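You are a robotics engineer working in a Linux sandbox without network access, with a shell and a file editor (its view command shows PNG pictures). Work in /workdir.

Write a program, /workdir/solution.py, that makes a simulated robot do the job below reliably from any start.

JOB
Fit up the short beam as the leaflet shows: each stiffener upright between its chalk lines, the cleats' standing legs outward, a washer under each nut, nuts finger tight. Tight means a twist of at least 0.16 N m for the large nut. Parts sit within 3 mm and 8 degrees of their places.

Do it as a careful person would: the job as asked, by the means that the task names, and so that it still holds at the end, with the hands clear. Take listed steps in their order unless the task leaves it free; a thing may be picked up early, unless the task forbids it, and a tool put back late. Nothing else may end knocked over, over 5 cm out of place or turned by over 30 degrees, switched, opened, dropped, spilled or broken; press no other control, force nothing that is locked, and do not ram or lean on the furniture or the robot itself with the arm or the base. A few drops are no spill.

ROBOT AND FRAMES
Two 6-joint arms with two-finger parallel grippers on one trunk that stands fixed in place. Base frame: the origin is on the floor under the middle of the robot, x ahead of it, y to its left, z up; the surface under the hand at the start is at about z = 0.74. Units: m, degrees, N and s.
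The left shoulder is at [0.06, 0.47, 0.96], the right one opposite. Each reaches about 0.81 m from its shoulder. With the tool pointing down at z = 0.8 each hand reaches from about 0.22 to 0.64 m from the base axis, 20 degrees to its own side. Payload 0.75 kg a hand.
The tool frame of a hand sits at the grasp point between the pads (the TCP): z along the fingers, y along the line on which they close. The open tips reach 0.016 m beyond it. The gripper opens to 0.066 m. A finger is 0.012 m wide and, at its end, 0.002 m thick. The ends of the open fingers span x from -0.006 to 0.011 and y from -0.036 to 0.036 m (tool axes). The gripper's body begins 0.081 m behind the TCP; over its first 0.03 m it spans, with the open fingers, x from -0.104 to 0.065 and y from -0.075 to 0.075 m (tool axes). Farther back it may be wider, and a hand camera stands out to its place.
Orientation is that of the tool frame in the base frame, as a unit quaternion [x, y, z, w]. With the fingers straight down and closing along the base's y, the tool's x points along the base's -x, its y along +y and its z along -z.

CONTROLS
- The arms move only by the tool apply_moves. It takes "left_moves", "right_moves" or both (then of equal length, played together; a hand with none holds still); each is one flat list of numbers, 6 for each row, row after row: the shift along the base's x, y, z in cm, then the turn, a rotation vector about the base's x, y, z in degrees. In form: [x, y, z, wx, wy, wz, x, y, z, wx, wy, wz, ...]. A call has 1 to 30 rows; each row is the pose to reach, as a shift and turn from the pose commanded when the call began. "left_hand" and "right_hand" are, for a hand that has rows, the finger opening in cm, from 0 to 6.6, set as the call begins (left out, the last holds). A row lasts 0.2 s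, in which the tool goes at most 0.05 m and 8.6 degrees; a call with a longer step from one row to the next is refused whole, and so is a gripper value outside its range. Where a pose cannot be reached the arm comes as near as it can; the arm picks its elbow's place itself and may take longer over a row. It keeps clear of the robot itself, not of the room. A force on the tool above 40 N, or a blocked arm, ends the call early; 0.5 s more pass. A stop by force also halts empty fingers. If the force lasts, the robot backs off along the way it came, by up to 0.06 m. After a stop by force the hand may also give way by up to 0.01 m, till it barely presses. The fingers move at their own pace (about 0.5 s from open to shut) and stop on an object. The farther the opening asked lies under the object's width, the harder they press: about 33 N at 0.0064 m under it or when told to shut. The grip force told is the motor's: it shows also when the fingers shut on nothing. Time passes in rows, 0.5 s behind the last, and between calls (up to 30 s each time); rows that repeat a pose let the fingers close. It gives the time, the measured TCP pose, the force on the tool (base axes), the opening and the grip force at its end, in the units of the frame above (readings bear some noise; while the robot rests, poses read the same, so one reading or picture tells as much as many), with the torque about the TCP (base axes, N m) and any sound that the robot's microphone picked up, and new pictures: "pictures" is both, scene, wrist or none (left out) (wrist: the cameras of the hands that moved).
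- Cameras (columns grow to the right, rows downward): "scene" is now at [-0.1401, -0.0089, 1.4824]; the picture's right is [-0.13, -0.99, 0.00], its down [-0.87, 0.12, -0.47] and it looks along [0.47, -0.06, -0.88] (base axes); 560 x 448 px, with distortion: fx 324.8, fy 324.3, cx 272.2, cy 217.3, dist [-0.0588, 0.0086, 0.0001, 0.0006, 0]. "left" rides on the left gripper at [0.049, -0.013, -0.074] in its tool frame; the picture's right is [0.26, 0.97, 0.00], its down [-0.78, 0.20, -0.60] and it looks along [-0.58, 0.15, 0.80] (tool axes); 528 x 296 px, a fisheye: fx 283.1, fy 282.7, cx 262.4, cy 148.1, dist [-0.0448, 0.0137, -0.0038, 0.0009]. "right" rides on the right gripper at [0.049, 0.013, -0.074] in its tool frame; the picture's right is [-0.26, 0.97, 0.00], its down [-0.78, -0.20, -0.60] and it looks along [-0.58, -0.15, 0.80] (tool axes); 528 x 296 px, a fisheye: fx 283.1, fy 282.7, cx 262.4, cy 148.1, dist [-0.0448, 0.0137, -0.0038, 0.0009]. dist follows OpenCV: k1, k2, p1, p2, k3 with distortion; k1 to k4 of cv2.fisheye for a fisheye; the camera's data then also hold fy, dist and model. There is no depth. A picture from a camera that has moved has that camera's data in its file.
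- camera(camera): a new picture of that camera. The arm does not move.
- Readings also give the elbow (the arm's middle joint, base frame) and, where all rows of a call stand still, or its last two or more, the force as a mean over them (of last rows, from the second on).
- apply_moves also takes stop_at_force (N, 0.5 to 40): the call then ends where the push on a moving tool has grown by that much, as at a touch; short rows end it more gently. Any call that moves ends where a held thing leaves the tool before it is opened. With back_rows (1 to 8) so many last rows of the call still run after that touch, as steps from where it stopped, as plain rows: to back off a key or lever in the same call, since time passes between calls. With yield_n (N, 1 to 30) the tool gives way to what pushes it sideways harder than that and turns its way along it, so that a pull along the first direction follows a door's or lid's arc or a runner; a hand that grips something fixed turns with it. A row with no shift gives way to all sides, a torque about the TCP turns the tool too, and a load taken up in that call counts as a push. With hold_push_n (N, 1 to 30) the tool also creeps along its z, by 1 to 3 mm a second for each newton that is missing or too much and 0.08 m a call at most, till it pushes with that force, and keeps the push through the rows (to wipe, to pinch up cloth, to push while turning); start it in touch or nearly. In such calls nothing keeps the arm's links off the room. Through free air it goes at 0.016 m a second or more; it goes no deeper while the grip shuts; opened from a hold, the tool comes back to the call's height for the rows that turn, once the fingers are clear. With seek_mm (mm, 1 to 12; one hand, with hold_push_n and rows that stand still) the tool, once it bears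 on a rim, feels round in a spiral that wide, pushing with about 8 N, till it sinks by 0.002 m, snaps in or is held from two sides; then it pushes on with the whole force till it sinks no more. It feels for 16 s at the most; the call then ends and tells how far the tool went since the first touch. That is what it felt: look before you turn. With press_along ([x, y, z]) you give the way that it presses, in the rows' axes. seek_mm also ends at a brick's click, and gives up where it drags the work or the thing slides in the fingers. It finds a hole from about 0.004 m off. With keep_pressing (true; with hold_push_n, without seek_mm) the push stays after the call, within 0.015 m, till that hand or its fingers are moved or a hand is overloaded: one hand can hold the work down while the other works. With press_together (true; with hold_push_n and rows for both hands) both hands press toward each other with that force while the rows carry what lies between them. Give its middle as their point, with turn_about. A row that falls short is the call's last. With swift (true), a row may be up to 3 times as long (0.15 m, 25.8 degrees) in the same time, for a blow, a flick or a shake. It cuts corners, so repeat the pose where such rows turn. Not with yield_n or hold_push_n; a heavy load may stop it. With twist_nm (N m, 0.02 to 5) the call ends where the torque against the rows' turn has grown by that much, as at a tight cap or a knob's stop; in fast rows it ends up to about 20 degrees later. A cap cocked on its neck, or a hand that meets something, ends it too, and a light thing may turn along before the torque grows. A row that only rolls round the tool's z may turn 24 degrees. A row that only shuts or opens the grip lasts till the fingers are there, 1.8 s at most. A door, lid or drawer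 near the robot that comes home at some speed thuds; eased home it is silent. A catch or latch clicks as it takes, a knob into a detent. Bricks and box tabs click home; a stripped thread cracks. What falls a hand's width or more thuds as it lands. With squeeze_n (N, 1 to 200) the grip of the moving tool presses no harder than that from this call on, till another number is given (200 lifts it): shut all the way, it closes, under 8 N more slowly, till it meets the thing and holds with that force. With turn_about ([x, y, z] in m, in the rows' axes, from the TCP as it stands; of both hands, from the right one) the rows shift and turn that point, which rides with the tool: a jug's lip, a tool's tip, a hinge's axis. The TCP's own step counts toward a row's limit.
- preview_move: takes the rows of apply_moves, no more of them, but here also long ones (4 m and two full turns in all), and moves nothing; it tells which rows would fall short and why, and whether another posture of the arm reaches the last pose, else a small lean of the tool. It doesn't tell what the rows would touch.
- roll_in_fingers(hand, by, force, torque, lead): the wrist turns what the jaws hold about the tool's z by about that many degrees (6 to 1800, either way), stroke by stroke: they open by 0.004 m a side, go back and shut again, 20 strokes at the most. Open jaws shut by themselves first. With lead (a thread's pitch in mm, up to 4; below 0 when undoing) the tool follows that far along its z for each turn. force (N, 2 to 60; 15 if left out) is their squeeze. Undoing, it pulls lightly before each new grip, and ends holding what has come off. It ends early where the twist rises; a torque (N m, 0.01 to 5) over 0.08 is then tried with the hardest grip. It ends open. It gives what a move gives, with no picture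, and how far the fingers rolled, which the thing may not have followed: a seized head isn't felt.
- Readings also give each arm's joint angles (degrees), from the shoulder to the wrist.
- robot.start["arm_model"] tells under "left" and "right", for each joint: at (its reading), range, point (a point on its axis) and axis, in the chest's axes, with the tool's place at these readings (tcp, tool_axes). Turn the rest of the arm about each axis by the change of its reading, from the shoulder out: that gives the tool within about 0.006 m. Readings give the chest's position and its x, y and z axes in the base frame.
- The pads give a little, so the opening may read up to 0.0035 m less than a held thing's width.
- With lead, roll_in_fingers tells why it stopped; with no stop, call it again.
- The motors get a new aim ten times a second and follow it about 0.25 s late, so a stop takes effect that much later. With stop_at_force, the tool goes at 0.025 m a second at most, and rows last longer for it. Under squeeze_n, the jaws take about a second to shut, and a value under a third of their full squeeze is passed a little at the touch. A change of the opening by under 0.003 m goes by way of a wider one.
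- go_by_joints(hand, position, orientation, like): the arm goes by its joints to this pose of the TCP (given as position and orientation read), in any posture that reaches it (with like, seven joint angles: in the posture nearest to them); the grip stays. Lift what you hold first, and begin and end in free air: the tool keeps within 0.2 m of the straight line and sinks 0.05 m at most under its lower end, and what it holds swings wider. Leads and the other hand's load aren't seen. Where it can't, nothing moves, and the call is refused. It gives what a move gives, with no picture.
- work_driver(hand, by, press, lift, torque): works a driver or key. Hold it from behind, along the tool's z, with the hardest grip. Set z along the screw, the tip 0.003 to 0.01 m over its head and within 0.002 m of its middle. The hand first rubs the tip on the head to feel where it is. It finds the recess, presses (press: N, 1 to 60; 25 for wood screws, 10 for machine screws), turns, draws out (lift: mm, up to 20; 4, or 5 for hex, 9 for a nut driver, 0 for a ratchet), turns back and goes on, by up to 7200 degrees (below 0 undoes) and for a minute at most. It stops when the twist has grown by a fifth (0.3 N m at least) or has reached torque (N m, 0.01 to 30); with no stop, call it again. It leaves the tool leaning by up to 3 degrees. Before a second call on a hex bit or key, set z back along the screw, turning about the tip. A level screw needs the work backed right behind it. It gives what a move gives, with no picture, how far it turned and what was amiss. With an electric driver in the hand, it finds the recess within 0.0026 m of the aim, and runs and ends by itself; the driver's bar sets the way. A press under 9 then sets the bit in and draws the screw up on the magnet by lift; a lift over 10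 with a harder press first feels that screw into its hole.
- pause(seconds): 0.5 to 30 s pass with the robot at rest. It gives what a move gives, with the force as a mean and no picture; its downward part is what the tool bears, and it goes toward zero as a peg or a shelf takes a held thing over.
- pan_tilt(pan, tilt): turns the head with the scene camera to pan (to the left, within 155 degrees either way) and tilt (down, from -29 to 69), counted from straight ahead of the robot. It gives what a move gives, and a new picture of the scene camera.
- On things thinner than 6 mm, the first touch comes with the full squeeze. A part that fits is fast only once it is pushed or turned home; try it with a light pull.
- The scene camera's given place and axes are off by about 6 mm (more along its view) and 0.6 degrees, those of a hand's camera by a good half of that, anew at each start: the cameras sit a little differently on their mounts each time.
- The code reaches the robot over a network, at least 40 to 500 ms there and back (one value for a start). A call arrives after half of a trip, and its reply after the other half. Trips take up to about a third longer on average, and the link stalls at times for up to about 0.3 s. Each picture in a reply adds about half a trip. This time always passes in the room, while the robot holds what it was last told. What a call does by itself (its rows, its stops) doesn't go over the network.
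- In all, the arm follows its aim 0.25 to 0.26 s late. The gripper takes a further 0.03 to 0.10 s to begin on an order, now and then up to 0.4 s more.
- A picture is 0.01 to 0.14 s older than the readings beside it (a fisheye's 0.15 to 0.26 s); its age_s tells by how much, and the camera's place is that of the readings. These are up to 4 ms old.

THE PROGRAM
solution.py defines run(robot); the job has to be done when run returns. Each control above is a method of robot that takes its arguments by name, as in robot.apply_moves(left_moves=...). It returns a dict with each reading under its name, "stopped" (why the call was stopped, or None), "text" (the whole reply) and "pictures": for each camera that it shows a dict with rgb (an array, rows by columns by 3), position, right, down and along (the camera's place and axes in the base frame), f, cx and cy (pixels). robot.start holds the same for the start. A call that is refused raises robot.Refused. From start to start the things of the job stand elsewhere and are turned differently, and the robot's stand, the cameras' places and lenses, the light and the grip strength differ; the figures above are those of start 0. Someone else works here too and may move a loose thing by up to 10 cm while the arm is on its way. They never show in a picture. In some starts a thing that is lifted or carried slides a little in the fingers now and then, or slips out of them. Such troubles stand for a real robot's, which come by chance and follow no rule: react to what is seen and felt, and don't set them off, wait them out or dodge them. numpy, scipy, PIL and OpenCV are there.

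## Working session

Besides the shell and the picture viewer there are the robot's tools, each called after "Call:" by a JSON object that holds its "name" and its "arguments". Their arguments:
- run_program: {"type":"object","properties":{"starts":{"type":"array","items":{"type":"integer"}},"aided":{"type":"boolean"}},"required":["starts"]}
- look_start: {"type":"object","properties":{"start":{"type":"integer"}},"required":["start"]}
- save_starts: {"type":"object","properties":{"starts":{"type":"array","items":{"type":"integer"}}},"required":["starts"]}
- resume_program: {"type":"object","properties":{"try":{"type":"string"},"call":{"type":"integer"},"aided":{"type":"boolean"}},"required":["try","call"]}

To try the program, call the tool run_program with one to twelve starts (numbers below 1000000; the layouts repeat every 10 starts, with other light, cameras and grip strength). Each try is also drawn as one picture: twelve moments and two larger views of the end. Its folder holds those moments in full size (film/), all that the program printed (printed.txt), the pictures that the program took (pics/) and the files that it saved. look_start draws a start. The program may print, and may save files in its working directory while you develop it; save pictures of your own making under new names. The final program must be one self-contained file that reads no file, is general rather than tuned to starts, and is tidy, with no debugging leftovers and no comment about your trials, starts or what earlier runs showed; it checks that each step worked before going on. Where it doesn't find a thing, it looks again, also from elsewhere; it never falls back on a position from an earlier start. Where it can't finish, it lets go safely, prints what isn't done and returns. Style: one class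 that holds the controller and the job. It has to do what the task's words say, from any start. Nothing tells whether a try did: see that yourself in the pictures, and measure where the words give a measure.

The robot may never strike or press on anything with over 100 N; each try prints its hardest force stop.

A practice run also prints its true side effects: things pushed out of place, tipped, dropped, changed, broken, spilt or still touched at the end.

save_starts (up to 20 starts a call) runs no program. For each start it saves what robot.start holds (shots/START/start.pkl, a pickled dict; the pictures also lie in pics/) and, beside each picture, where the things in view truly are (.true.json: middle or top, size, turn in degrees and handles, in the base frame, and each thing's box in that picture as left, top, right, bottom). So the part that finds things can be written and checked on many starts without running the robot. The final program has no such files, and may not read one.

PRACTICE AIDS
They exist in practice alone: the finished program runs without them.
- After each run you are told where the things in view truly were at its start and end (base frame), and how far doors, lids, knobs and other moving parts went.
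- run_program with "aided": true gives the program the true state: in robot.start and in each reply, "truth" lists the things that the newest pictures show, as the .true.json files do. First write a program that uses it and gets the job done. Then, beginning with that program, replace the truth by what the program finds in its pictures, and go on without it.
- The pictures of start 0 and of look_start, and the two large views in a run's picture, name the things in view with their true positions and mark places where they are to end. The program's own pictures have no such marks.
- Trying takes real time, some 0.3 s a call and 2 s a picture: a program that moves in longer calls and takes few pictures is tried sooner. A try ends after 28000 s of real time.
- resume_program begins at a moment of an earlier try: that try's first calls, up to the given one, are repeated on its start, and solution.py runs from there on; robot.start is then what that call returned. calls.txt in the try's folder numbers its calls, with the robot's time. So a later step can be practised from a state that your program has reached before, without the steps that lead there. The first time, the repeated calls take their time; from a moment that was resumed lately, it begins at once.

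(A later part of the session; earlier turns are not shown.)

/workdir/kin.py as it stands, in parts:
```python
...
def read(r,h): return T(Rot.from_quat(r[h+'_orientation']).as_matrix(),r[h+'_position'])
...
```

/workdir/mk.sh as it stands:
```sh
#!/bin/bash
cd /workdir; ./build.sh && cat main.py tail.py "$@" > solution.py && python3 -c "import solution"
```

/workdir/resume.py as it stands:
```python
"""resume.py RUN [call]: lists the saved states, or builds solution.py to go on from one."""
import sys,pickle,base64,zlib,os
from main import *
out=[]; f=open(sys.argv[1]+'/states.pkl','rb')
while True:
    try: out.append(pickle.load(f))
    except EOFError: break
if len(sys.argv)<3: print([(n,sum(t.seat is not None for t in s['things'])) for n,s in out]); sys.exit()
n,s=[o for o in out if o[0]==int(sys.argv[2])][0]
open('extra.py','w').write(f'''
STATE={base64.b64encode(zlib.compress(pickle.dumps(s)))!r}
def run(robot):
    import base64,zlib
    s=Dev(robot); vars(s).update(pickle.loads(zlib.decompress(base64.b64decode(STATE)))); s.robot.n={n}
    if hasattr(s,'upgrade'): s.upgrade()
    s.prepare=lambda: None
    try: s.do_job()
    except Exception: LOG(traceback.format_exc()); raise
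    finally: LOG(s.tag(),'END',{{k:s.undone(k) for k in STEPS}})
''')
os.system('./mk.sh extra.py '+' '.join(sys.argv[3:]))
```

```bash
cd /workdir; for r in runs/03[0-7]_start*; do [ -f $r/dev.txt ] && grep -H -B4 -A3 "force on the tool passed" $r/dev.txt | grep -v "start91\|start98" | cut -c6-220; done | head -90; cat runs/036_start1000/printed.txt runs/036_start1008/printed.txt
```

```text
030_start61/dev.txt-341/723s  see True s0.90 q0.72 n70 [ -58.3 -223.5  -12. ] y19 moved [-0.4 -0.1 -0.4] beam s0.91 q0.79 n94 true [0.437, -0.223] z0.74 y18 t0
030_start61/dev.txt-345/728s  grasp w 0.0232 24.4 off [-0.1 -0.7 -0. ]
030_start61/dev.txt-346/732s  held [-2.3  0.1 -0.2] [ 0.1 -0.8  0.1]  beam s0.90 q0.71 n205 at [  25.9 -147.5   93.8] y41 lean0.4 true [0.522, -0.149] z0.845 y40 t0
030_start61/dev.txt-347/733s  held [-0.1 -0.2  0. ] [ 0.4 -0.2  0. ]  beam s0.76 q0.62 n150 at [  28.6 -150.1   75.7] y41 lean0.5 true [0.524, -0.151] z0.827 y40 t1
030_start61/dev.txt:   !352 stopped in row 7 (right hand): the force on the tool passed its limit at 40 N (the readings are from after the
030_start61/dev.txt-352/740s   contact move err [-0.   0.9  4.6] F [-1.4, -2.0, 2.1] [  28.  -148.9   66. ] y41
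030_start61/dev.txt-356/752s  strokes right t0 [-126.1 -126.1  198.9  198.9] op0.036 0s
030_start61/dev.txt-361/766s   nut True z10.5 d[ 0.3  0.3 -0.3] -0  z0.816 y-165 t0 | 206>207:2w24
030_start76/dev.txt-482/986s   nut True z5.5 d[ 0.1  0.  -0.1] -1  z0.811 y132 t0 | 37>45:28w24 37>44:34w24
030_start76/dev.txt-497/1013s   nut True z4.8 d[-0.1 -0.  -0.1] -2  z0.81 y10 t0 | 37>36:23w24 37>46:38w24
030_start76/dev.txt-506/1033s   nut True z4.5 d[ 0.  -0.   0.3] -1  z0.81 y-49 t0 | 37>54:4w3 37>40:24w24
030_start76/dev.txt-523/1067s   nut True z3.9 d[-0.2  0.1  0.1] -0  z0.809 y-168 t0 | 37>43:11w23 37>36:11w23
030_start76/dev.txt:   !526 stopped in row 7 (left hand): the force on the tool passed its limit at 40 N (the readings are from after the 
030_start76/dev.txt-533/1085s   nut True z3.5 d[ 0.2 -0.  -0. ] -1  z0.809 y132 t0 | 37>17:-6w0 37>42:29w24
030_start76/dev.txt-556/1125s   nut True z2.8 d[ 0.   0.  -0.1] -1  z0.808 y11 t0 | 37>35:28w23 37>36:32w24
030_start76/dev.txt-572/1158s   nut True z2.2 d[-0.  -0.   0.1] -3  z0.807 y-110 t0 | 37>45:31w24 37>46:25w24
030_start76/dev.txt-580/1182s   nut True z2.0 d[-0.  -0.1  0.4] -1  z0.807 y-169 t0 | 37>8:-7w0 37>39:29w24
030_start76/dev.txt:   !593 stopped in row 3 (left hand): the force on the tool passed its limit at 40 N (the readings are from after the 
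030_start76/dev.txt:   !595 stopped in row 1 (left hand): the force on the tool passed its limit at 40 N (the readings are from after the 
030_start76/dev.txt:PRINT Trouble: the left arm's move ended early: stopped in row 1 (left hand): the force on the tool passed its limit at 40 N (the readings are from after the stop); the commanded pose is now the 
030_start76/dev.txt-595/1209s  strokes left t40 [-18.6  -2.6   2.4  18.4] op0.032 2s
030_start76/dev.txt-599/1219s   nut True z1.4 d[ 0.   0.2 -0.2] -6  z0.806 y99 t0 | 37>35:26w24 37>39:-10w0
030_start76/dev.txt-605/1237s   nut True z0.9 d[-0.2 -0.3  0.1] -0  z0.806 y12 t0 | 37>35:19w23 37>43:29w24
033_start84/dev.txt-545/1416s  see True s0.90 q0.83 n74 [ -75.1 -297.7  -11.9] y-30 moved [ 0.3  0.1 -0.2] beam nofit true [0.47, -0.298] z0.74 y29 t0
033_start84/dev.txt-550/1422s  grasp w 0.0231 33.4 off [-1.3 -0.1 -0.5]
033_start84/dev.txt-551/1427s  held [-0.5  0.1 -0.4] [-0.   1.4 -0. ]  beam s0.96 q0.84 n216 at [  28.5 -148.1   94.7] y2 lean2.1 true [0.574, -0.148] z0.846 y122 t1
033_start84/dev.txt-552/1429s  held [-0.  -0.1 -0.2] [ 0.3 -0.3 -0. ]  beam s0.94 q0.79 n177 at [  29.  -150.5   73.6] y2 lean1.0 true [0.574, -0.15] z0.825 y122 t0
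033_start84/dev.txt:   !557 stopped in row 4 (right hand): the force on the tool passed its limit at 40 N (the readings are from after the
033_start84/dev.txt-557/1436s   contact move err [-0.  -0.1  4.5] F [-2.9, -0.9, -2.1] [  28.1 -150.3   65.9] y2
033_start84/dev.txt-560/1444s  strokes right t10 [-44.1 -44.1  18.9  18.9] op0.036 1s
033_start84/dev.txt-564/1453s   nut True z11.6 d[ 0.2 -0.4  0.4] -0  z0.817 y-12 t0 | 134>134:1w23
037_start104/dev.txt-498/1131s  see True s0.91 q0.77 n76 [-123.5    9.2  -12. ] y-62 moved [-0.2  0.1  0.2] beam nofit true [0.421, 0.009] z0.74 y-3 t0
037_start104/dev.txt-503/1138s  grasp w 0.0231 32.7 off [ 0.1 -0.1 -0. ]
037_start104/dev.txt-504/1144s  held [ 1.  -0.2  0.9] [0.6 1.4 0.1]  beam s0.97 q0.78 n255 at [ -27.4 -152.6   91.5] y53 lean1.8 true [0.518, -0.153] z0.841 y113 t4
037_start104/dev.txt-505/1146s  held [-0.1 -0.   0.2] [0.1 0.4 0.1]  beam s0.96 q0.78 n189 at [ -29.9 -150.4   73.7] y52 lean0.4 true [0.516, -0.151] z0.825 y113 t3
037_start104/dev.txt:   !507 stopped in row 4 (right hand): the force on the tool passed its limit at 40 N (the readings are from after the
037_start104/dev.txt-507/1148s   contact move err [-0.4  0.7  4.5] F [8.7, 4.5, 4.1] [ -28.3 -149.2   65.9] y53
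037_start104/dev.txt-511/1158s  strokes right t0 [-126.1 -126.1  198.9  198.9] op0.036 0s
037_start104/dev.txt-516/1173s   nut True z11.0 d[-0.   0.3  0.4] 0  z0.816 y-114 t0 | 227>226:1w23

The beam is fitted up.
Trouble: the left arm's move ended early: stopped in row 20 (left hand): the held thing left the tool; the commanded pose is now the measured one
Trouble: the washer has slid too far in the fingers
The beam is fitted up.
```

```bash
cd /workdir; python resume.py runs/037_start91 2>&1 | tail -5; python resumes.py 037_start91:37:stiffener:0; tail -25 solution.py | cut -c1-150
```

```text
[(17, 0), (20, 0), (24, 0), (37, 0)]
    builtins.print(*a,**k)
    if 'file' not in k: LOG('PRINT',*a,*([traceback.format_exc()] if sys.exc_info()[0] not in (None,RuntimeError) else []))
def run(robot):
    s=Dev(robot)
    try: s.do_job()
    except Exception: LOG(traceback.format_exc()); raise
    finally: LOG(s.tag(),'END',{k:s.undone(k) for k in STEPS})

STATE=b'eJzUfHlcTe/372keVJpLg0IIqSSUau+zmzRPiiJpnicNJEkoQkiTFCmNkiYhqb3PUWkmkaQ0z/NIktzDfg7f+/l9Br97P6/f697+OPH07r2GvZ71rLV2e4fQx9YdI/z4Ohmje1BSd/3JGM
class Res(Dev):
    def advance(s,kind):
        if s.undone(s.goal[0])<=s.goal[1]: LOG('GOAL'); raise SystemExit
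        return super().advance(kind)
    def stand_up(s,part):
        LOG(s.tag(),'STANDUP',part.kind,rest_of(part.kind,part.pose),s.rel(part.pose),s.true(part.kind,part.pose)); return super().stand_up(part)
def run(robot):
    import base64,zlib,re
    n,state,*goal=pickle.loads(zlib.decompress(base64.b64decode(STATE)))[int(re.search(r'start(\d+)',os.getcwd()).group(1))]
    s=Res(robot); vars(s).update({k:v for k,v in state.items() if k not in('drops','rng','last')}); s.robot.n=n; s.goal=goal; s.upgrade()
    s.bench=hull(np.minimum(s.bench.corners,(FARTHEST,9,9)))
    s.prepare=lambda: None
    try: s.do_job()
    except SystemExit: pass
    except Exception: LOG(traceback.format_exc()); raise
    finally: LOG(s.tag(),'END',{k:s.undone(k) for k in STEPS})
```

Call:
{"name": "resume_program", "arguments": {"try": "037_start91", "call": 37, "aided": true}}

```text
start 91: the program ran to its end; ended at 262 s after 50 calls; force stops 2, the hardest at 59 N; side effects: none; picture: runs/038_start91/film.png
truly, at the start (base frame, m): stiffener plate middle [0.35, 0.345, 0.762], turned -90.0 degrees; end cleat middle [0.452, 0.301, 0.765], turned 29.0 degrees; stiffener plate middle [0.35, -0.345, 0.762], turned -90.0 degrees; end cleat middle [0.535, -0.289, 0.765], turned 69.0 degrees; thick washer middle [0.32, 0.186, 0.758], turned -90.0 degrees; thick washer middle [0.32, 0.132, 0.758], turned -90.0 degrees; thick washer middle [0.32, 0.078, 0.758], turned -90.0 degrees; thick washer middle [0.32, 0.024, 0.758], turned -90.0 degrees; large nut middle [0.364, -0.045, 0.746], turned 138.0 degrees; large nut middle [0.437, -0.223, 0.746], turned 18.0 degrees; large nut middle [0.379, -0.2, 0.746], turned 13.0 degrees; large nut middle [0.433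, -0.307, 0.746], turned 30.0 degrees
truly, at the end (base frame, m): stiffener plate middle [0.495, 0.044, 0.814], turned 0.0 degrees; end cleat middle [0.452, 0.301, 0.765], turned 29.0 degrees; stiffener plate middle [0.495, -0.045, 0.814], turned -180.0 degrees; end cleat middle [0.535, -0.289, 0.765], turned 69.0 degrees; thick washer middle [0.32, 0.186, 0.758], turned -90.0 degrees; thick washer middle [0.32, 0.132, 0.758], turned -90.0 degrees; thick washer middle [0.32, 0.078, 0.758], turned -90.0 degrees; thick washer middle [0.32, 0.024, 0.758], turned -90.0 degrees; large nut middle [0.364, -0.045, 0.746], turned 138.0 degrees; large nut middle [0.437, -0.223, 0.746], turned 18.0 degrees; large nut middle [0.379, -0.2, 0.746], turned 13.0 degrees; large nut middle [0.433, -0.307, 0.746], turned 30.0 degrees; beam leaflet middle [0.75, -0.006, 0.873], turned -79.0 degrees
Trouble: the left arm's move ended early: stopped in row 4 (left hand): the force on the tool passed its limit at 59 N (the readings are from after the stop); the commanded pose is now the measured one
```

```bash
cd /workdir; cut -c1-200 runs/038_start91/dev.txt | head -40; cp main.py solution.py; awk 'length>120' solution.py | wc -l; python -c "import ast,sys; ast.parse(open('solution.py').read())"; python -m pyflakes solution.py 2>&1 | head
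```

```text
37/150s STANDUP stiffener 2 [-125.7  366.3   -7.6] y90 L90 true [0.35, 0.345] z0.743 y-90 t0
38/155s  see True nofit [-120.5  366.3   -8.3] y90 L90 moved [ 5.2  0.1 -0.7] beam nofit true [0.35, 0.345] z0.743 y-90 t0
39/157s  see True nofit [-121.1  367.    -8.4] y90 L90 moved [-0.5  0.7 -0.1] beam nofit true [0.35, 0.345] z0.743 y-90 t0
44/169s  grasp w 0.0373 28.0 off [-0.1  1.4 -0.1]
44/169s HANDOVER left
   !45 stopped in row 4 (left hand): the force on the tool passed its limit at 59 N (the readings are from after the 
PRINT Trouble: the left arm's move ended early: stopped in row 4 (left hand): the force on the tool passed its limit at 59 N (the readings are from after the stop); the commanded pose is now the measu
50/179s notice stiffener []
51/183s  see True s0.96 q0.79 n158 [-145.5  345.1   -8.9] y-90 moved [-0.5  1.5  0.2] beam nofit true [0.35, 0.345] z0.743 y-90 t0
51/183s  CONFIRM stiffener [-145.1  343.6   -9.1] y-90 -> True [-145.5  345.1   -8.9] y-90 true [0.35, 0.345] z0.743 y-90 t0 0s
51/183s PLAN stiffener [-145.5  345.1   -8.9] y-90 -> 0 seat left c1.3 t20 h-89>1 0s
52/188s  see True s0.90 q0.73 n146 [-144.3  344.6   -9.2] y-90 moved [ 1.2 -0.5 -0.3] beam s0.80 q0.52 n53 true [0.35, 0.345] z0.743 y-90 t0
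56/194s  grasp w 0.0075 28.0 off [ 0.3  0.5 -0.3]
57/200s  held [-0.1  0.3 -1.1] [-0.   0.5  0.1]  beam s0.96 q0.84 n294 at [-3.3 45.2 99.7] y-18 lean1.1 true [0.49, 0.045] z0.851 y-18 t1
58/202s  held [-0.   0.  -0.1] [ 0. -0. -0.]  beam s0.97 q0.83 n275 at [ 0.7 43.9 89.3] y-18 lean0.2 true [0.494, 0.044] z0.841 y-18 t0
60/205s   contact move err [ 1.2 -0.   1.6] F [0.8, -2.1, -1.7] [ 1.3 44.9 70.6] y-18
61/207s   contact move err [ 0.9 -0.1  1.5] F [1.3, -1.0, -0.8] [ 0.9 44.8 49. ] y-18
62/209s   contact move err [ 0.5 -0.5  2.5] F [-1.3, 0.9, 1.5] [ 0.5 44.4 42.9] y-18
64/213s   contact move err [ 0.1 -1.   1.8] F [-4.2, 6.9, -2.8] [ 1.5 43.8 44.4] y-0
67/217s  seated True [-0.  44.2 44.1] y0 lean0.0 beam s0.97 q0.81 n242 true [0.495, 0.044] z0.795 y0 t0
67/217s PLAN stiffener [-147.  -345.1   -9.3] y-90 -> 1 seat right c1.4 t25 h91>1 0s
69/229s  see True s0.93 q0.77 n149 [-145.3 -343.6   -8.4] y-90 moved [1.7 1.6 0.9] beam s0.83 q0.68 n47 true [0.35, -0.345] z0.743 y-90 t0
73/234s  grasp w 0.0074 27.8 off [-0.8 -0.  -0.3]
74/240s  held [-0.  -0.2 -0. ] [ 0.   0.  -0.1]  beam s0.96 q0.81 n236 at [ -0.7 -45.5 100.9] y18 lean0.4 true [0.493, -0.046] z0.852 y-162 t0
75/242s  held [ 0. -0. -0.] [0.  0.  0.1]  beam s0.97 q0.82 n228 at [ -0.1 -43.8  90.2] y18 lean0.3 true [0.494, -0.044] z0.842 y-162 t0
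80/249s   contact move err [-0.1  0.5  1. ] F [0.5, 1.0, -0.8] [ -0.2 -44.5  70. ] y18
81/251s   contact move err [0.5 0.7 1.2] F [0.1, -0.3, -2.4] [  0.4 -44.3  48.7] y18
82/253s   contact move err [0.9 1.1 3.5] F [-0.3, -0.5, 2.1] [  0.9 -43.8  44. ] y18
84/257s   contact move err [0.2 0.8 2. ] F [4.9, 5.8, -4.5] [  0.3 -44.1  44.5] y0
87/262s  seated True [  0.  -45.   44.4] y0 lean0.0 beam s0.93 q0.77 n210 true [0.495, -0.045] z0.795 y-180 t0
GOAL
87/262s END {'stiffener': 0, 'cleat': 2, 'washer': 4, 'nut': 4}
0
python3.13: No module named pyflakes
```

Call:
{"name": "run_program", "arguments": {"starts": [91,98,1010,1011,1012,1013,1014,1015,1016,1017,1018,1019]}}

```text
start 91: the program ran to its end; ended at 1195 s after 531 calls; force stops 0; side effects: none; picture: runs/039_start91/film.png
truly, at the start (base frame, m): stiffener plate middle [0.35, 0.345, 0.762], turned -90.0 degrees; end cleat middle [0.452, 0.301, 0.765], turned 29.0 degrees; stiffener plate middle [0.35, -0.345, 0.762], turned -90.0 degrees; end cleat middle [0.535, -0.289, 0.765], turned 69.0 degrees; thick washer middle [0.32, 0.186, 0.758], turned -90.0 degrees; thick washer middle [0.32, 0.132, 0.758], turned -90.0 degrees; thick washer middle [0.32, 0.078, 0.758], turned -90.0 degrees; thick washer middle [0.32, 0.024, 0.758], turned -90.0 degrees; large nut middle [0.364, -0.045, 0.746], turned 138.0 degrees; large nut middle [0.437, -0.223, 0.746], turned 18.0 degrees; large nut middle [0.379, -0.2, 0.746], turned 13.0 degrees; large nut middle [0.433, -0.307, 0.746], turned 30.0 degrees
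truly, at the end (base frame, m): stiffener plate middle [0.495, 0.044, 0.814], turned 0.0 degrees; end cleat middle [0.496, 0.162, 0.82], turned 90.0 degrees; stiffener plate middle [0.495, -0.045, 0.814], turned 180.0 degrees; end cleat middle [0.495, -0.162, 0.82], turned -90.0 degrees; thick washer middle [0.466, 0.15, 0.803], turned -64.0 degrees; thick washer middle [0.523, 0.15, 0.803], turned -22.0 degrees; large nut middle [0.523, 0.15, 0.812], turned -149.0 degrees; large nut middle [0.523, -0.15, 0.812], turned 29.0 degrees; large nut middle [0.467, 0.15, 0.812], turned -110.0 degrees; large nut middle [0.467, -0.15, 0.812], turned 149.0 degrees
Trouble: the hand did not get to the cleat
The beam is fitted up.

start 98: the program ran to its end; ended at 1936 s after 849 calls; force stops 0; side effects: none; picture: runs/039_start98/film.png
truly, at the start (base frame, m): stiffener plate middle [0.45, 0.345, 0.762], turned -90.0 degrees; end cleat middle [0.62, 0.324, 0.765], turned -178.0 degrees; stiffener plate middle [0.45, -0.345, 0.762], turned -90.0 degrees; end cleat middle [0.602, -0.367, 0.765], turned -100.0 degrees; thick washer middle [0.42, 0.186, 0.758], turned -90.0 degrees; thick washer middle [0.42, 0.132, 0.758], turned -90.0 degrees; thick washer middle [0.42, 0.078, 0.758], turned -90.0 degrees; thick washer middle [0.42, 0.024, 0.758], turned -90.0 degrees; large nut middle [0.461, -0.12, 0.746], turned 8.0 degrees; large nut middle [0.498, -0.01, 0.746], turned 49.0 degrees; large nut middle [0.469, -0.2, 0.746], turned 37.0 degrees; large nut middle [0.499, -0.276, 0.746], turned 164.0 degrees
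truly, at the end (base frame, m): stiffener plate middle [0.595, 0.045, 0.814], turned 0.0 degrees; end cleat middle [0.595, 0.163, 0.82], turned 90.0 degrees; stiffener plate middle [0.596, -0.046, 0.814], turned -180.0 degrees; end cleat middle [0.594, -0.163, 0.82], turned -90.0 degrees; thick washer middle [0.566, 0.15, 0.803], turned 75.0 degrees; thick washer middle [0.623, 0.151, 0.803], turned -90.0 degrees; thick washer middle [0.567, -0.15, 0.803], turned -152.0 degrees; large nut middle [0.567, 0.15, 0.812], turned 177.0 degrees; large nut middle [0.623, 0.15, 0.812], turned 92.0 degrees; large nut middle [0.567, -0.15, 0.812], turned 66.0 degrees; large nut middle [0.623, -0.15, 0.812], turned 139.0 degrees
Trouble: the washer has slid too far in the fingers
Trouble: the right arm's move ended early: stopped in row 12 (right hand): the held thing left the tool; the commanded pose is now the measured one
The beam is fitted up.

start 1010: the program ran to its end; ended at 1087 s after 511 calls; force stops 1, the hardest at 40 N; side effects: none; picture: runs/039_start1010/film.png
truly, at the start (base frame, m): stiffener plate middle [0.3, 0.295, 0.762], turned -90.0 degrees; end cleat middle [0.418, 0.22, 0.765], turned -128.0 degrees; stiffener plate middle [0.3, -0.395, 0.762], turned -90.0 degrees; end cleat middle [0.492, -0.298, 0.765], turned 25.0 degrees; thick washer middle [0.27, 0.136, 0.758], turned -90.0 degrees; thick washer middle [0.27, 0.082, 0.758], turned -90.0 degrees; thick washer middle [0.27, 0.028, 0.758], turned -90.0 degrees; thick washer middle [0.27, -0.026, 0.758], turned -90.0 degrees; large nut middle [0.35, -0.04, 0.746], turned -119.0 degrees; large nut middle [0.26, -0.122, 0.746], turned -15.0 degrees; large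 nut middle [0.374, -0.26, 0.746], turned 1.0 degrees; large nut middle [0.236, -0.258, 0.746], turned 17.0 degrees; beam leaflet middle [0.674, 0.011, 0.873], turned -76.0 degrees
truly, at the end (base frame, m): stiffener plate middle [0.444, -0.006, 0.814], turned 0.0 degrees; end cleat middle [0.446, 0.113, 0.82], turned 91.0 degrees; stiffener plate middle [0.445, -0.095, 0.814], turned -179.0 degrees; end cleat middle [0.446, -0.213, 0.82], turned -90.0 degrees; thick washer middle [0.474, 0.101, 0.803], turned -20.0 degrees; thick washer middle [0.417, 0.1, 0.803], turned -21.0 degrees; large nut middle [0.473, 0.1, 0.812], turned 7.0 degrees; large nut middle [0.417, 0.1, 0.812], turned 162.0 degrees; large nut middle [0.473, -0.2, 0.812], turned 148.0 degrees; large nut middle [0.417, -0.2, 0.812], turned -148.0 degrees
The beam is fitted up.

start 1011: the program ran to its end; ended at 1172 s after 520 calls; force stops 0; side effects: none; picture: runs/039_start1011/film.png
truly, at the start (base frame, m): stiffener plate middle [0.35, 0.345, 0.762], turned -90.0 degrees; end cleat middle [0.452, 0.301, 0.765], turned 29.0 degrees; stiffener plate middle [0.35, -0.345, 0.762], turned -90.0 degrees; end cleat middle [0.535, -0.289, 0.765], turned 69.0 degrees; thick washer middle [0.32, 0.186, 0.758], turned -90.0 degrees; thick washer middle [0.32, 0.132, 0.758], turned -90.0 degrees; thick washer middle [0.32, 0.078, 0.758], turned -90.0 degrees; thick washer middle [0.32, 0.024, 0.758], turned -90.0 degrees; large nut middle [0.364, -0.045, 0.746], turned 138.0 degrees; large nut middle [0.437, -0.223, 0.746], turned 18.0 degrees; large nut middle [0.379, -0.2, 0.746], turned 13.0 degrees; large nut middle [0.433, -0.307, 0.746], turned 30.0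 degrees
truly, at the end (base frame, m): stiffener plate middle [0.495, 0.046, 0.814], turned 0.0 degrees; end cleat middle [0.495, 0.163, 0.82], turned 90.0 degrees; stiffener plate middle [0.495, -0.044, 0.814], turned -180.0 degrees; end cleat middle [0.495, -0.163, 0.82], turned -90.0 degrees; thick washer middle [0.467, 0.15, 0.803], turned 21.0 degrees; thick washer middle [0.523, 0.15, 0.803], turned -19.0 degrees; large nut middle [0.523, 0.15, 0.812], turned -149.0 degrees; large nut middle [0.523, -0.15, 0.812], turned 31.0 degrees; large nut middle [0.467, 0.15, 0.812], turned -110.0 degrees; large nut middle [0.467, -0.15, 0.812], turned -149.0 degrees
Trouble: the hand did not get to the cleat
The beam is fitted up.

start 1012: the program ran to its end; ended at 1212 s after 501 calls; force stops 0; side effects: none; picture: runs/039_start1012/film.png
truly, at the start (base frame, m): stiffener plate middle [0.35, 0.345, 0.762], turned -90.0 degrees; end cleat middle [0.498, 0.371, 0.765], turned -33.0 degrees; stiffener plate middle [0.35, -0.345, 0.762], turned -90.0 degrees; end cleat middle [0.535, -0.323, 0.765], turned 140.0 degrees; thick washer middle [0.32, 0.186, 0.758], turned -90.0 degrees; thick washer middle [0.32, 0.132, 0.758], turned -90.0 degrees; thick washer middle [0.32, 0.078, 0.758], turned -90.0 degrees; thick washer middle [0.32, 0.024, 0.758], turned -90.0 degrees; large nut middle [0.368, -0.045, 0.746], turned 85.0 degrees; large nut middle [0.292, -0.077, 0.746], turned 35.0 degrees; large nut middle [0.388, -0.178, 0.746], turned 31.0 degrees; large nut middle [0.315, -0.186, 0.746], turned 89.0 degrees
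truly, at the end (base frame, m): stiffener plate middle [0.495, 0.045, 0.814], turned 0.0 degrees; end cleat middle [0.494, 0.163, 0.82], turned 90.0 degrees; stiffener plate middle [0.495, -0.047, 0.814], turned 180.0 degrees; end cleat middle [0.496, -0.162, 0.82], turned -90.0 degrees; thick washer middle [0.522, 0.151, 0.803], turned -68.0 degrees; thick washer middle [0.466, 0.15, 0.803], turned -40.0 degrees; large nut middle [0.523, 0.15, 0.812], turned 160.0 degrees; large nut middle [0.467, 0.15, 0.812], turned -175.0 degrees; large nut middle [0.523, -0.15, 0.812], turned 151.0 degrees; large nut middle [0.467, -0.15, 0.812], turned -148.0 degrees
Trouble: the stiffener is not on its seat
The beam is fitted up.

start 1013: the program ran to its end; ended at 1184 s after 533 calls; force stops 0; side effects: none; picture: runs/039_start1013/film.png
truly, at the start (base frame, m): stiffener plate middle [0.3, 0.295, 0.762], turned -90.0 degrees; end cleat middle [0.449, 0.306, 0.765], turned -14.0 degrees; stiffener plate middle [0.3, -0.395, 0.762], turned -90.0 degrees; end cleat middle [0.408, -0.35, 0.765], turned -76.0 degrees; thick washer middle [0.27, 0.136, 0.758], turned -90.0 degrees; thick washer middle [0.27, 0.082, 0.758], turned -90.0 degrees; thick washer middle [0.27, 0.028, 0.758], turned -90.0 degrees; thick washer middle [0.27, -0.026, 0.758], turned -90.0 degrees; large nut middle [0.308, -0.089, 0.746], turned -19.0 degrees; large nut middle [0.267, -0.15, 0.746], turned -5.0 degrees; large nut middle [0.352, -0.259, 0.746], turned 3.0 degrees; large nut middle [0.266, -0.24, 0.746], turned 26.0 degrees; beam leaflet middle [0.665, -0.001, 0.873], turned -89.0 degrees
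truly, at the end (base frame, m): stiffener plate middle [0.445, -0.005, 0.814], turned 0.0 degrees; end cleat middle [0.444, 0.113, 0.82], turned 90.0 degrees; stiffener plate middle [0.445, -0.095, 0.814], turned 180.0 degrees; end cleat middle [0.446, -0.213, 0.82], turned -90.0 degrees; thick washer middle [0.474, 0.1, 0.803], turned -37.0 degrees; thick washer middle [0.416, 0.1, 0.803], turned -20.0 degrees; large nut middle [0.473, 0.1, 0.812], turned 87.0 degrees; large nut middle [0.417, 0.1, 0.812], turned 161.0 degrees; large nut middle [0.473, -0.2, 0.812], turned 83.0 degrees; large nut middle [0.417, -0.2, 0.812], turned -156.0 degrees
The beam is fitted up.

start 1014: the program ran to its end; ended at 1575 s after 750 calls; force stops 0; side effects: none; picture: runs/039_start1014/film.png
truly, at the start (base frame, m): stiffener plate middle [0.4, 0.345, 0.762], turned -90.0 degrees; end cleat middle [0.637, 0.306, 0.765], turned -43.0 degrees; stiffener plate middle [0.4, -0.345, 0.762], turned -90.0 degrees; end cleat middle [0.605, -0.297, 0.765], turned 125.0 degrees; thick washer middle [0.37, 0.186, 0.758], turned -90.0 degrees; thick washer middle [0.37, 0.132, 0.758], turned -90.0 degrees; thick washer middle [0.37, 0.078, 0.758], turned -90.0 degrees; thick washer middle [0.37, 0.024, 0.758], turned -90.0 degrees; large nut middle [0.447, 0.019, 0.746], turned -14.0 degrees; large nut middle [0.359, -0.055, 0.746], turned 44.0 degrees; large nut middle [0.437, -0.167, 0.746], turned 52.0 degrees; large nut middle [0.47, -0.298, 0.746], turned 29.0 degrees
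truly, at the end (base frame, m): stiffener plate middle [0.545, 0.045, 0.814], turned 0.0 degrees; end cleat middle [0.546, 0.164, 0.82], turned 90.0 degrees; stiffener plate middle [0.545, -0.044, 0.814], turned -180.0 degrees; end cleat middle [0.545, -0.163, 0.82], turned -90.0 degrees; thick washer middle [0.518, 0.15, 0.803], turned -63.0 degrees; thick washer middle [0.573, 0.151, 0.803], turned 94.0 degrees; large nut middle [0.573, 0.15, 0.812], turned 52.0 degrees; large nut middle [0.517, 0.15, 0.812], turned 150.0 degrees; large nut middle [0.517, -0.15, 0.812], turned 158.0 degrees; large nut middle [0.573, -0.15, 0.812], turned 107.0 degrees
The beam is fitted up.

start 1015: the program ran to its end; ended at 295 s after 51 calls; force stops 0; side effects: none; picture: runs/039_start1015/film.png
truly, at the start (base frame, m): stiffener plate middle [0.3, 0.295, 0.762], turned -90.0 degrees; end cleat middle [0.568, 0.253, 0.765], turned -166.0 degrees; stiffener plate middle [0.3, -0.395, 0.762], turned -90.0 degrees; end cleat middle [0.415, -0.321, 0.765], turned 19.0 degrees; thick washer middle [0.27, 0.136, 0.758], turned -90.0 degrees; thick washer middle [0.27, 0.082, 0.758], turned -90.0 degrees; thick washer middle [0.27, 0.028, 0.758], turned -90.0 degrees; thick washer middle [0.27, -0.026, 0.758], turned -90.0 degrees; large nut middle [0.324, -0.02, 0.746], turned 15.0 degrees; large nut middle [0.345, -0.222, 0.746], turned 42.0 degrees; large nut middle [0.219, -0.161, 0.746], turned 24.0 degrees; large nut middle [0.224, -0.222, 0.746], turned 33.0 degrees; beam leaflet middle [0.663, -0.114, 0.873], turned -92.0 degrees
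truly, at the end (base frame, m): stiffener plate middle [0.254, 0.293, 0.744], turned -101.0 degrees; end cleat middle [0.568, 0.253, 0.765], turned -166.0 degrees; stiffener plate middle [0.3, -0.395, 0.762], turned -90.0 degrees; end cleat middle [0.415, -0.321, 0.765], turned 19.0 degrees; thick washer middle [0.27, 0.136, 0.758], turned -90.0 degrees; thick washer middle [0.27, 0.082, 0.758], turned -90.0 degrees; thick washer middle [0.27, 0.028, 0.758], turned -90.0 degrees; thick washer middle [0.27, -0.026, 0.758], turned -90.0 degrees; large nut middle [0.324, -0.02, 0.746], turned 15.0 degrees; large nut middle [0.345, -0.222, 0.746], turned 42.0 degrees; large nut middle [0.219, -0.161, 0.746], turned 24.0 degrees; large nut middle [0.224, -0.222, 0.746], turned 33.0 degrees
Trouble: the left arm's move ended early: stopped in row 11 (left hand): the held thing left the tool; the commanded pose is now the measured one
Trouble: no way was found to move a stiffener
Trouble: no way was found to move a stiffener
Trouble: no way was found to move a stiffener
Trouble: no way was found to move a stiffener
Trouble: no way was found to move a stiffener
Not done: 2 x stiffener, 2 x cleat, 4 x washer, 4 x nut

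start 1016: the program ran to its end; ended at 2749 s after 1190 calls; force stops 0; side effects: none; picture: runs/039_start1016/film.png
truly, at the start (base frame, m): stiffener plate middle [0.45, 0.245, 0.762], turned -90.0 degrees; end cleat middle [0.667, 0.215, 0.765], turned -101.0 degrees; stiffener plate middle [0.45, -0.445, 0.762], turned -90.0 degrees; end cleat middle [0.601, -0.422, 0.765], turned -73.0 degrees; thick washer middle [0.42, 0.086, 0.758], turned -90.0 degrees; thick washer middle [0.42, 0.032, 0.758], turned -90.0 degrees; thick washer middle [0.42, -0.022, 0.758], turned -90.0 degrees; thick washer middle [0.42, -0.076, 0.758], turned -90.0 degrees; large nut middle [0.381, -0.146, 0.746], turned -72.0 degrees; large nut middle [0.37, -0.203, 0.746], turned 27.0 degrees; large nut middle [0.436, -0.243, 0.746], turned 1.0 degrees; large nut middle [0.504, -0.333, 0.746], turned 15.0 degrees
truly, at the end (base frame, m): stiffener plate middle [0.594, -0.056, 0.814], turned 180.0 degrees; end cleat middle [0.595, 0.062, 0.82], turned 89.0 degrees; stiffener plate middle [0.595, -0.145, 0.814], turned -180.0 degrees; end cleat middle [0.596, -0.262, 0.82], turned -89.0 degrees; thick washer middle [0.623, 0.05, 0.803], turned 27.0 degrees; thick washer middle [0.567, 0.051, 0.803], turned -76.0 degrees; large nut middle [0.623, 0.05, 0.812], turned -43.0 degrees; large nut middle [0.567, 0.05, 0.812], turned -48.0 degrees; large nut middle [0.567, -0.25, 0.812], turned 132.0 degrees; large nut middle [0.623, -0.25, 0.812], turned 37.0 degrees
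Trouble: the hand did not get to the cleat
The beam is fitted up.

start 1017: the program ran to its end; ended at 2146 s after 908 calls; force stops 0; side effects: none; picture: runs/039_start1017/film.png
truly, at the start (base frame, m): stiffener plate middle [0.45, 0.295, 0.762], turned -90.0 degrees; end cleat middle [0.706, 0.299, 0.765], turned 25.0 degrees; stiffener plate middle [0.45, -0.395, 0.762], turned -90.0 degrees; end cleat middle [0.699, -0.393, 0.765], turned 112.0 degrees; thick washer middle [0.42, 0.136, 0.758], turned -90.0 degrees; thick washer middle [0.42, 0.082, 0.758], turned -90.0 degrees; thick washer middle [0.42, 0.028, 0.758], turned -90.0 degrees; thick washer middle [0.42, -0.026, 0.758], turned -90.0 degrees; large nut middle [0.474, -0.004, 0.746], turned 156.0 degrees; large nut middle [0.377, -0.107, 0.746], turned 18.0 degrees; large nut middle [0.503, -0.078, 0.747], turned 44.0 degrees; large nut middle [0.539, -0.298, 0.746], turned 44.0 degrees
truly, at the end (base frame, m): stiffener plate middle [0.595, -0.005, 0.814], turned 180.0 degrees; end cleat middle [0.595, 0.113, 0.82], turned 89.0 degrees; stiffener plate middle [0.595, -0.094, 0.814], turned -180.0 degrees; end cleat middle [0.595, -0.213, 0.82], turned -90.0 degrees; thick washer middle [0.622, 0.1, 0.803], turned -93.0 degrees; thick washer middle [0.566, 0.101, 0.803], turned -66.0 degrees; large nut middle [0.623, 0.1, 0.812], turned -169.0 degrees; large nut middle [0.567, -0.2, 0.812], turned 137.0 degrees; large nut middle [0.567, 0.1, 0.812], turned 98.0 degrees; large nut middle [0.623, -0.2, 0.812], turned 36.0 degrees
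The beam is fitted up.

start 1018: the program ran to its end; ended at 1704 s after 785 calls; force stops 0; side effects: none; picture: runs/039_start1018/film.png
truly, at the start (base frame, m): stiffener plate middle [0.45, 0.345, 0.762], turned -90.0 degrees; end cleat middle [0.62, 0.324, 0.765], turned -178.0 degrees; stiffener plate middle [0.45, -0.345, 0.762], turned -90.0 degrees; end cleat middle [0.602, -0.367, 0.765], turned -100.0 degrees; thick washer middle [0.42, 0.186, 0.758], turned -90.0 degrees; thick washer middle [0.42, 0.132, 0.758], turned -90.0 degrees; thick washer middle [0.42, 0.078, 0.758], turned -90.0 degrees; thick washer middle [0.42, 0.024, 0.758], turned -90.0 degrees; large nut middle [0.461, -0.12, 0.746], turned 8.0 degrees; large nut middle [0.498, -0.01, 0.746], turned 49.0 degrees; large nut middle [0.469, -0.2, 0.746], turned 37.0 degrees; large nut middle [0.499, -0.276, 0.746], turned 164.0 degrees
truly, at the end (base frame, m): stiffener plate middle [0.594, 0.045, 0.814], turned 0.0 degrees; end cleat middle [0.596, 0.164, 0.82], turned 90.0 degrees; stiffener plate middle [0.595, -0.045, 0.814], turned -180.0 degrees; end cleat middle [0.595, -0.163, 0.82], turned -90.0 degrees; thick washer middle [0.623, 0.15, 0.803], turned -89.0 degrees; thick washer middle [0.567, 0.151, 0.803], turned 40.0 degrees; large nut middle [0.567, 0.15, 0.812], turned 59.0 degrees; large nut middle [0.623, 0.15, 0.812], turned 54.0 degrees; large nut middle [0.567, -0.15, 0.812], turned 124.0 degrees; large nut middle [0.623, -0.15, 0.812], turned 138.0 degrees
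The beam is fitted up.

start 1019: the program ran to its end; ended at 1510 s after 659 calls; force stops 1, the hardest at 40 N; side effects: none; picture: runs/039_start1019/film.png
truly, at the start (base frame, m): stiffener plate middle [0.35, 0.395, 0.762], turned -90.0 degrees; end cleat middle [0.627, 0.36, 0.765], turned 97.0 degrees; stiffener plate middle [0.35, -0.295, 0.762], turned -90.0 degrees; end cleat middle [0.459, -0.188, 0.765], turned 5.0 degrees; thick washer middle [0.32, 0.236, 0.758], turned -90.0 degrees; thick washer middle [0.32, 0.182, 0.758], turned -90.0 degrees; thick washer middle [0.32, 0.128, 0.758], turned -90.0 degrees; thick washer middle [0.32, 0.074, 0.758], turned -90.0 degrees; large nut middle [0.344, 0.014, 0.746], turned 169.0 degrees; large nut middle [0.381, 0.081, 0.746], turned 11.0 degrees; large nut middle [0.374, -0.167, 0.746], turned 6.0 degrees; large nut middle [0.27, -0.122, 0.746], turned 82.0 degrees
truly, at the end (base frame, m): stiffener plate middle [0.495, 0.096, 0.814], turned 0.0 degrees; end cleat middle [0.495, 0.213, 0.82], turned 89.0 degrees; stiffener plate middle [0.495, 0.006, 0.814], turned 0.0 degrees; end cleat middle [0.495, -0.113, 0.82], turned -90.0 degrees; thick washer middle [0.523, 0.2, 0.803], turned -61.0 degrees; thick washer middle [0.467, 0.199, 0.803], turned -31.0 degrees; thick washer middle [0.522, -0.1, 0.803], turned -174.0 degrees; large nut middle [0.467, 0.2, 0.812], turned -101.0 degrees; large nut middle [0.523, 0.2, 0.812], turned 137.0 degrees; large nut middle [0.523, -0.1, 0.812], turned -92.0 degrees; large nut middle [0.467, -0.1, 0.812], turned -148.0 degrees
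Trouble: the right arm's move ended early: stopped in row 9 (right hand): the held thing left the tool; the commanded pose is now the measured one
Trouble: the stiffener could not be passed to the other hand
Trouble: the stiffener is not on its seat
Trouble: the right arm's move ended early: stopped in row 8 (right hand): the held thing left the tool; the commanded pose is now the measured one
The beam is fitted up.
```

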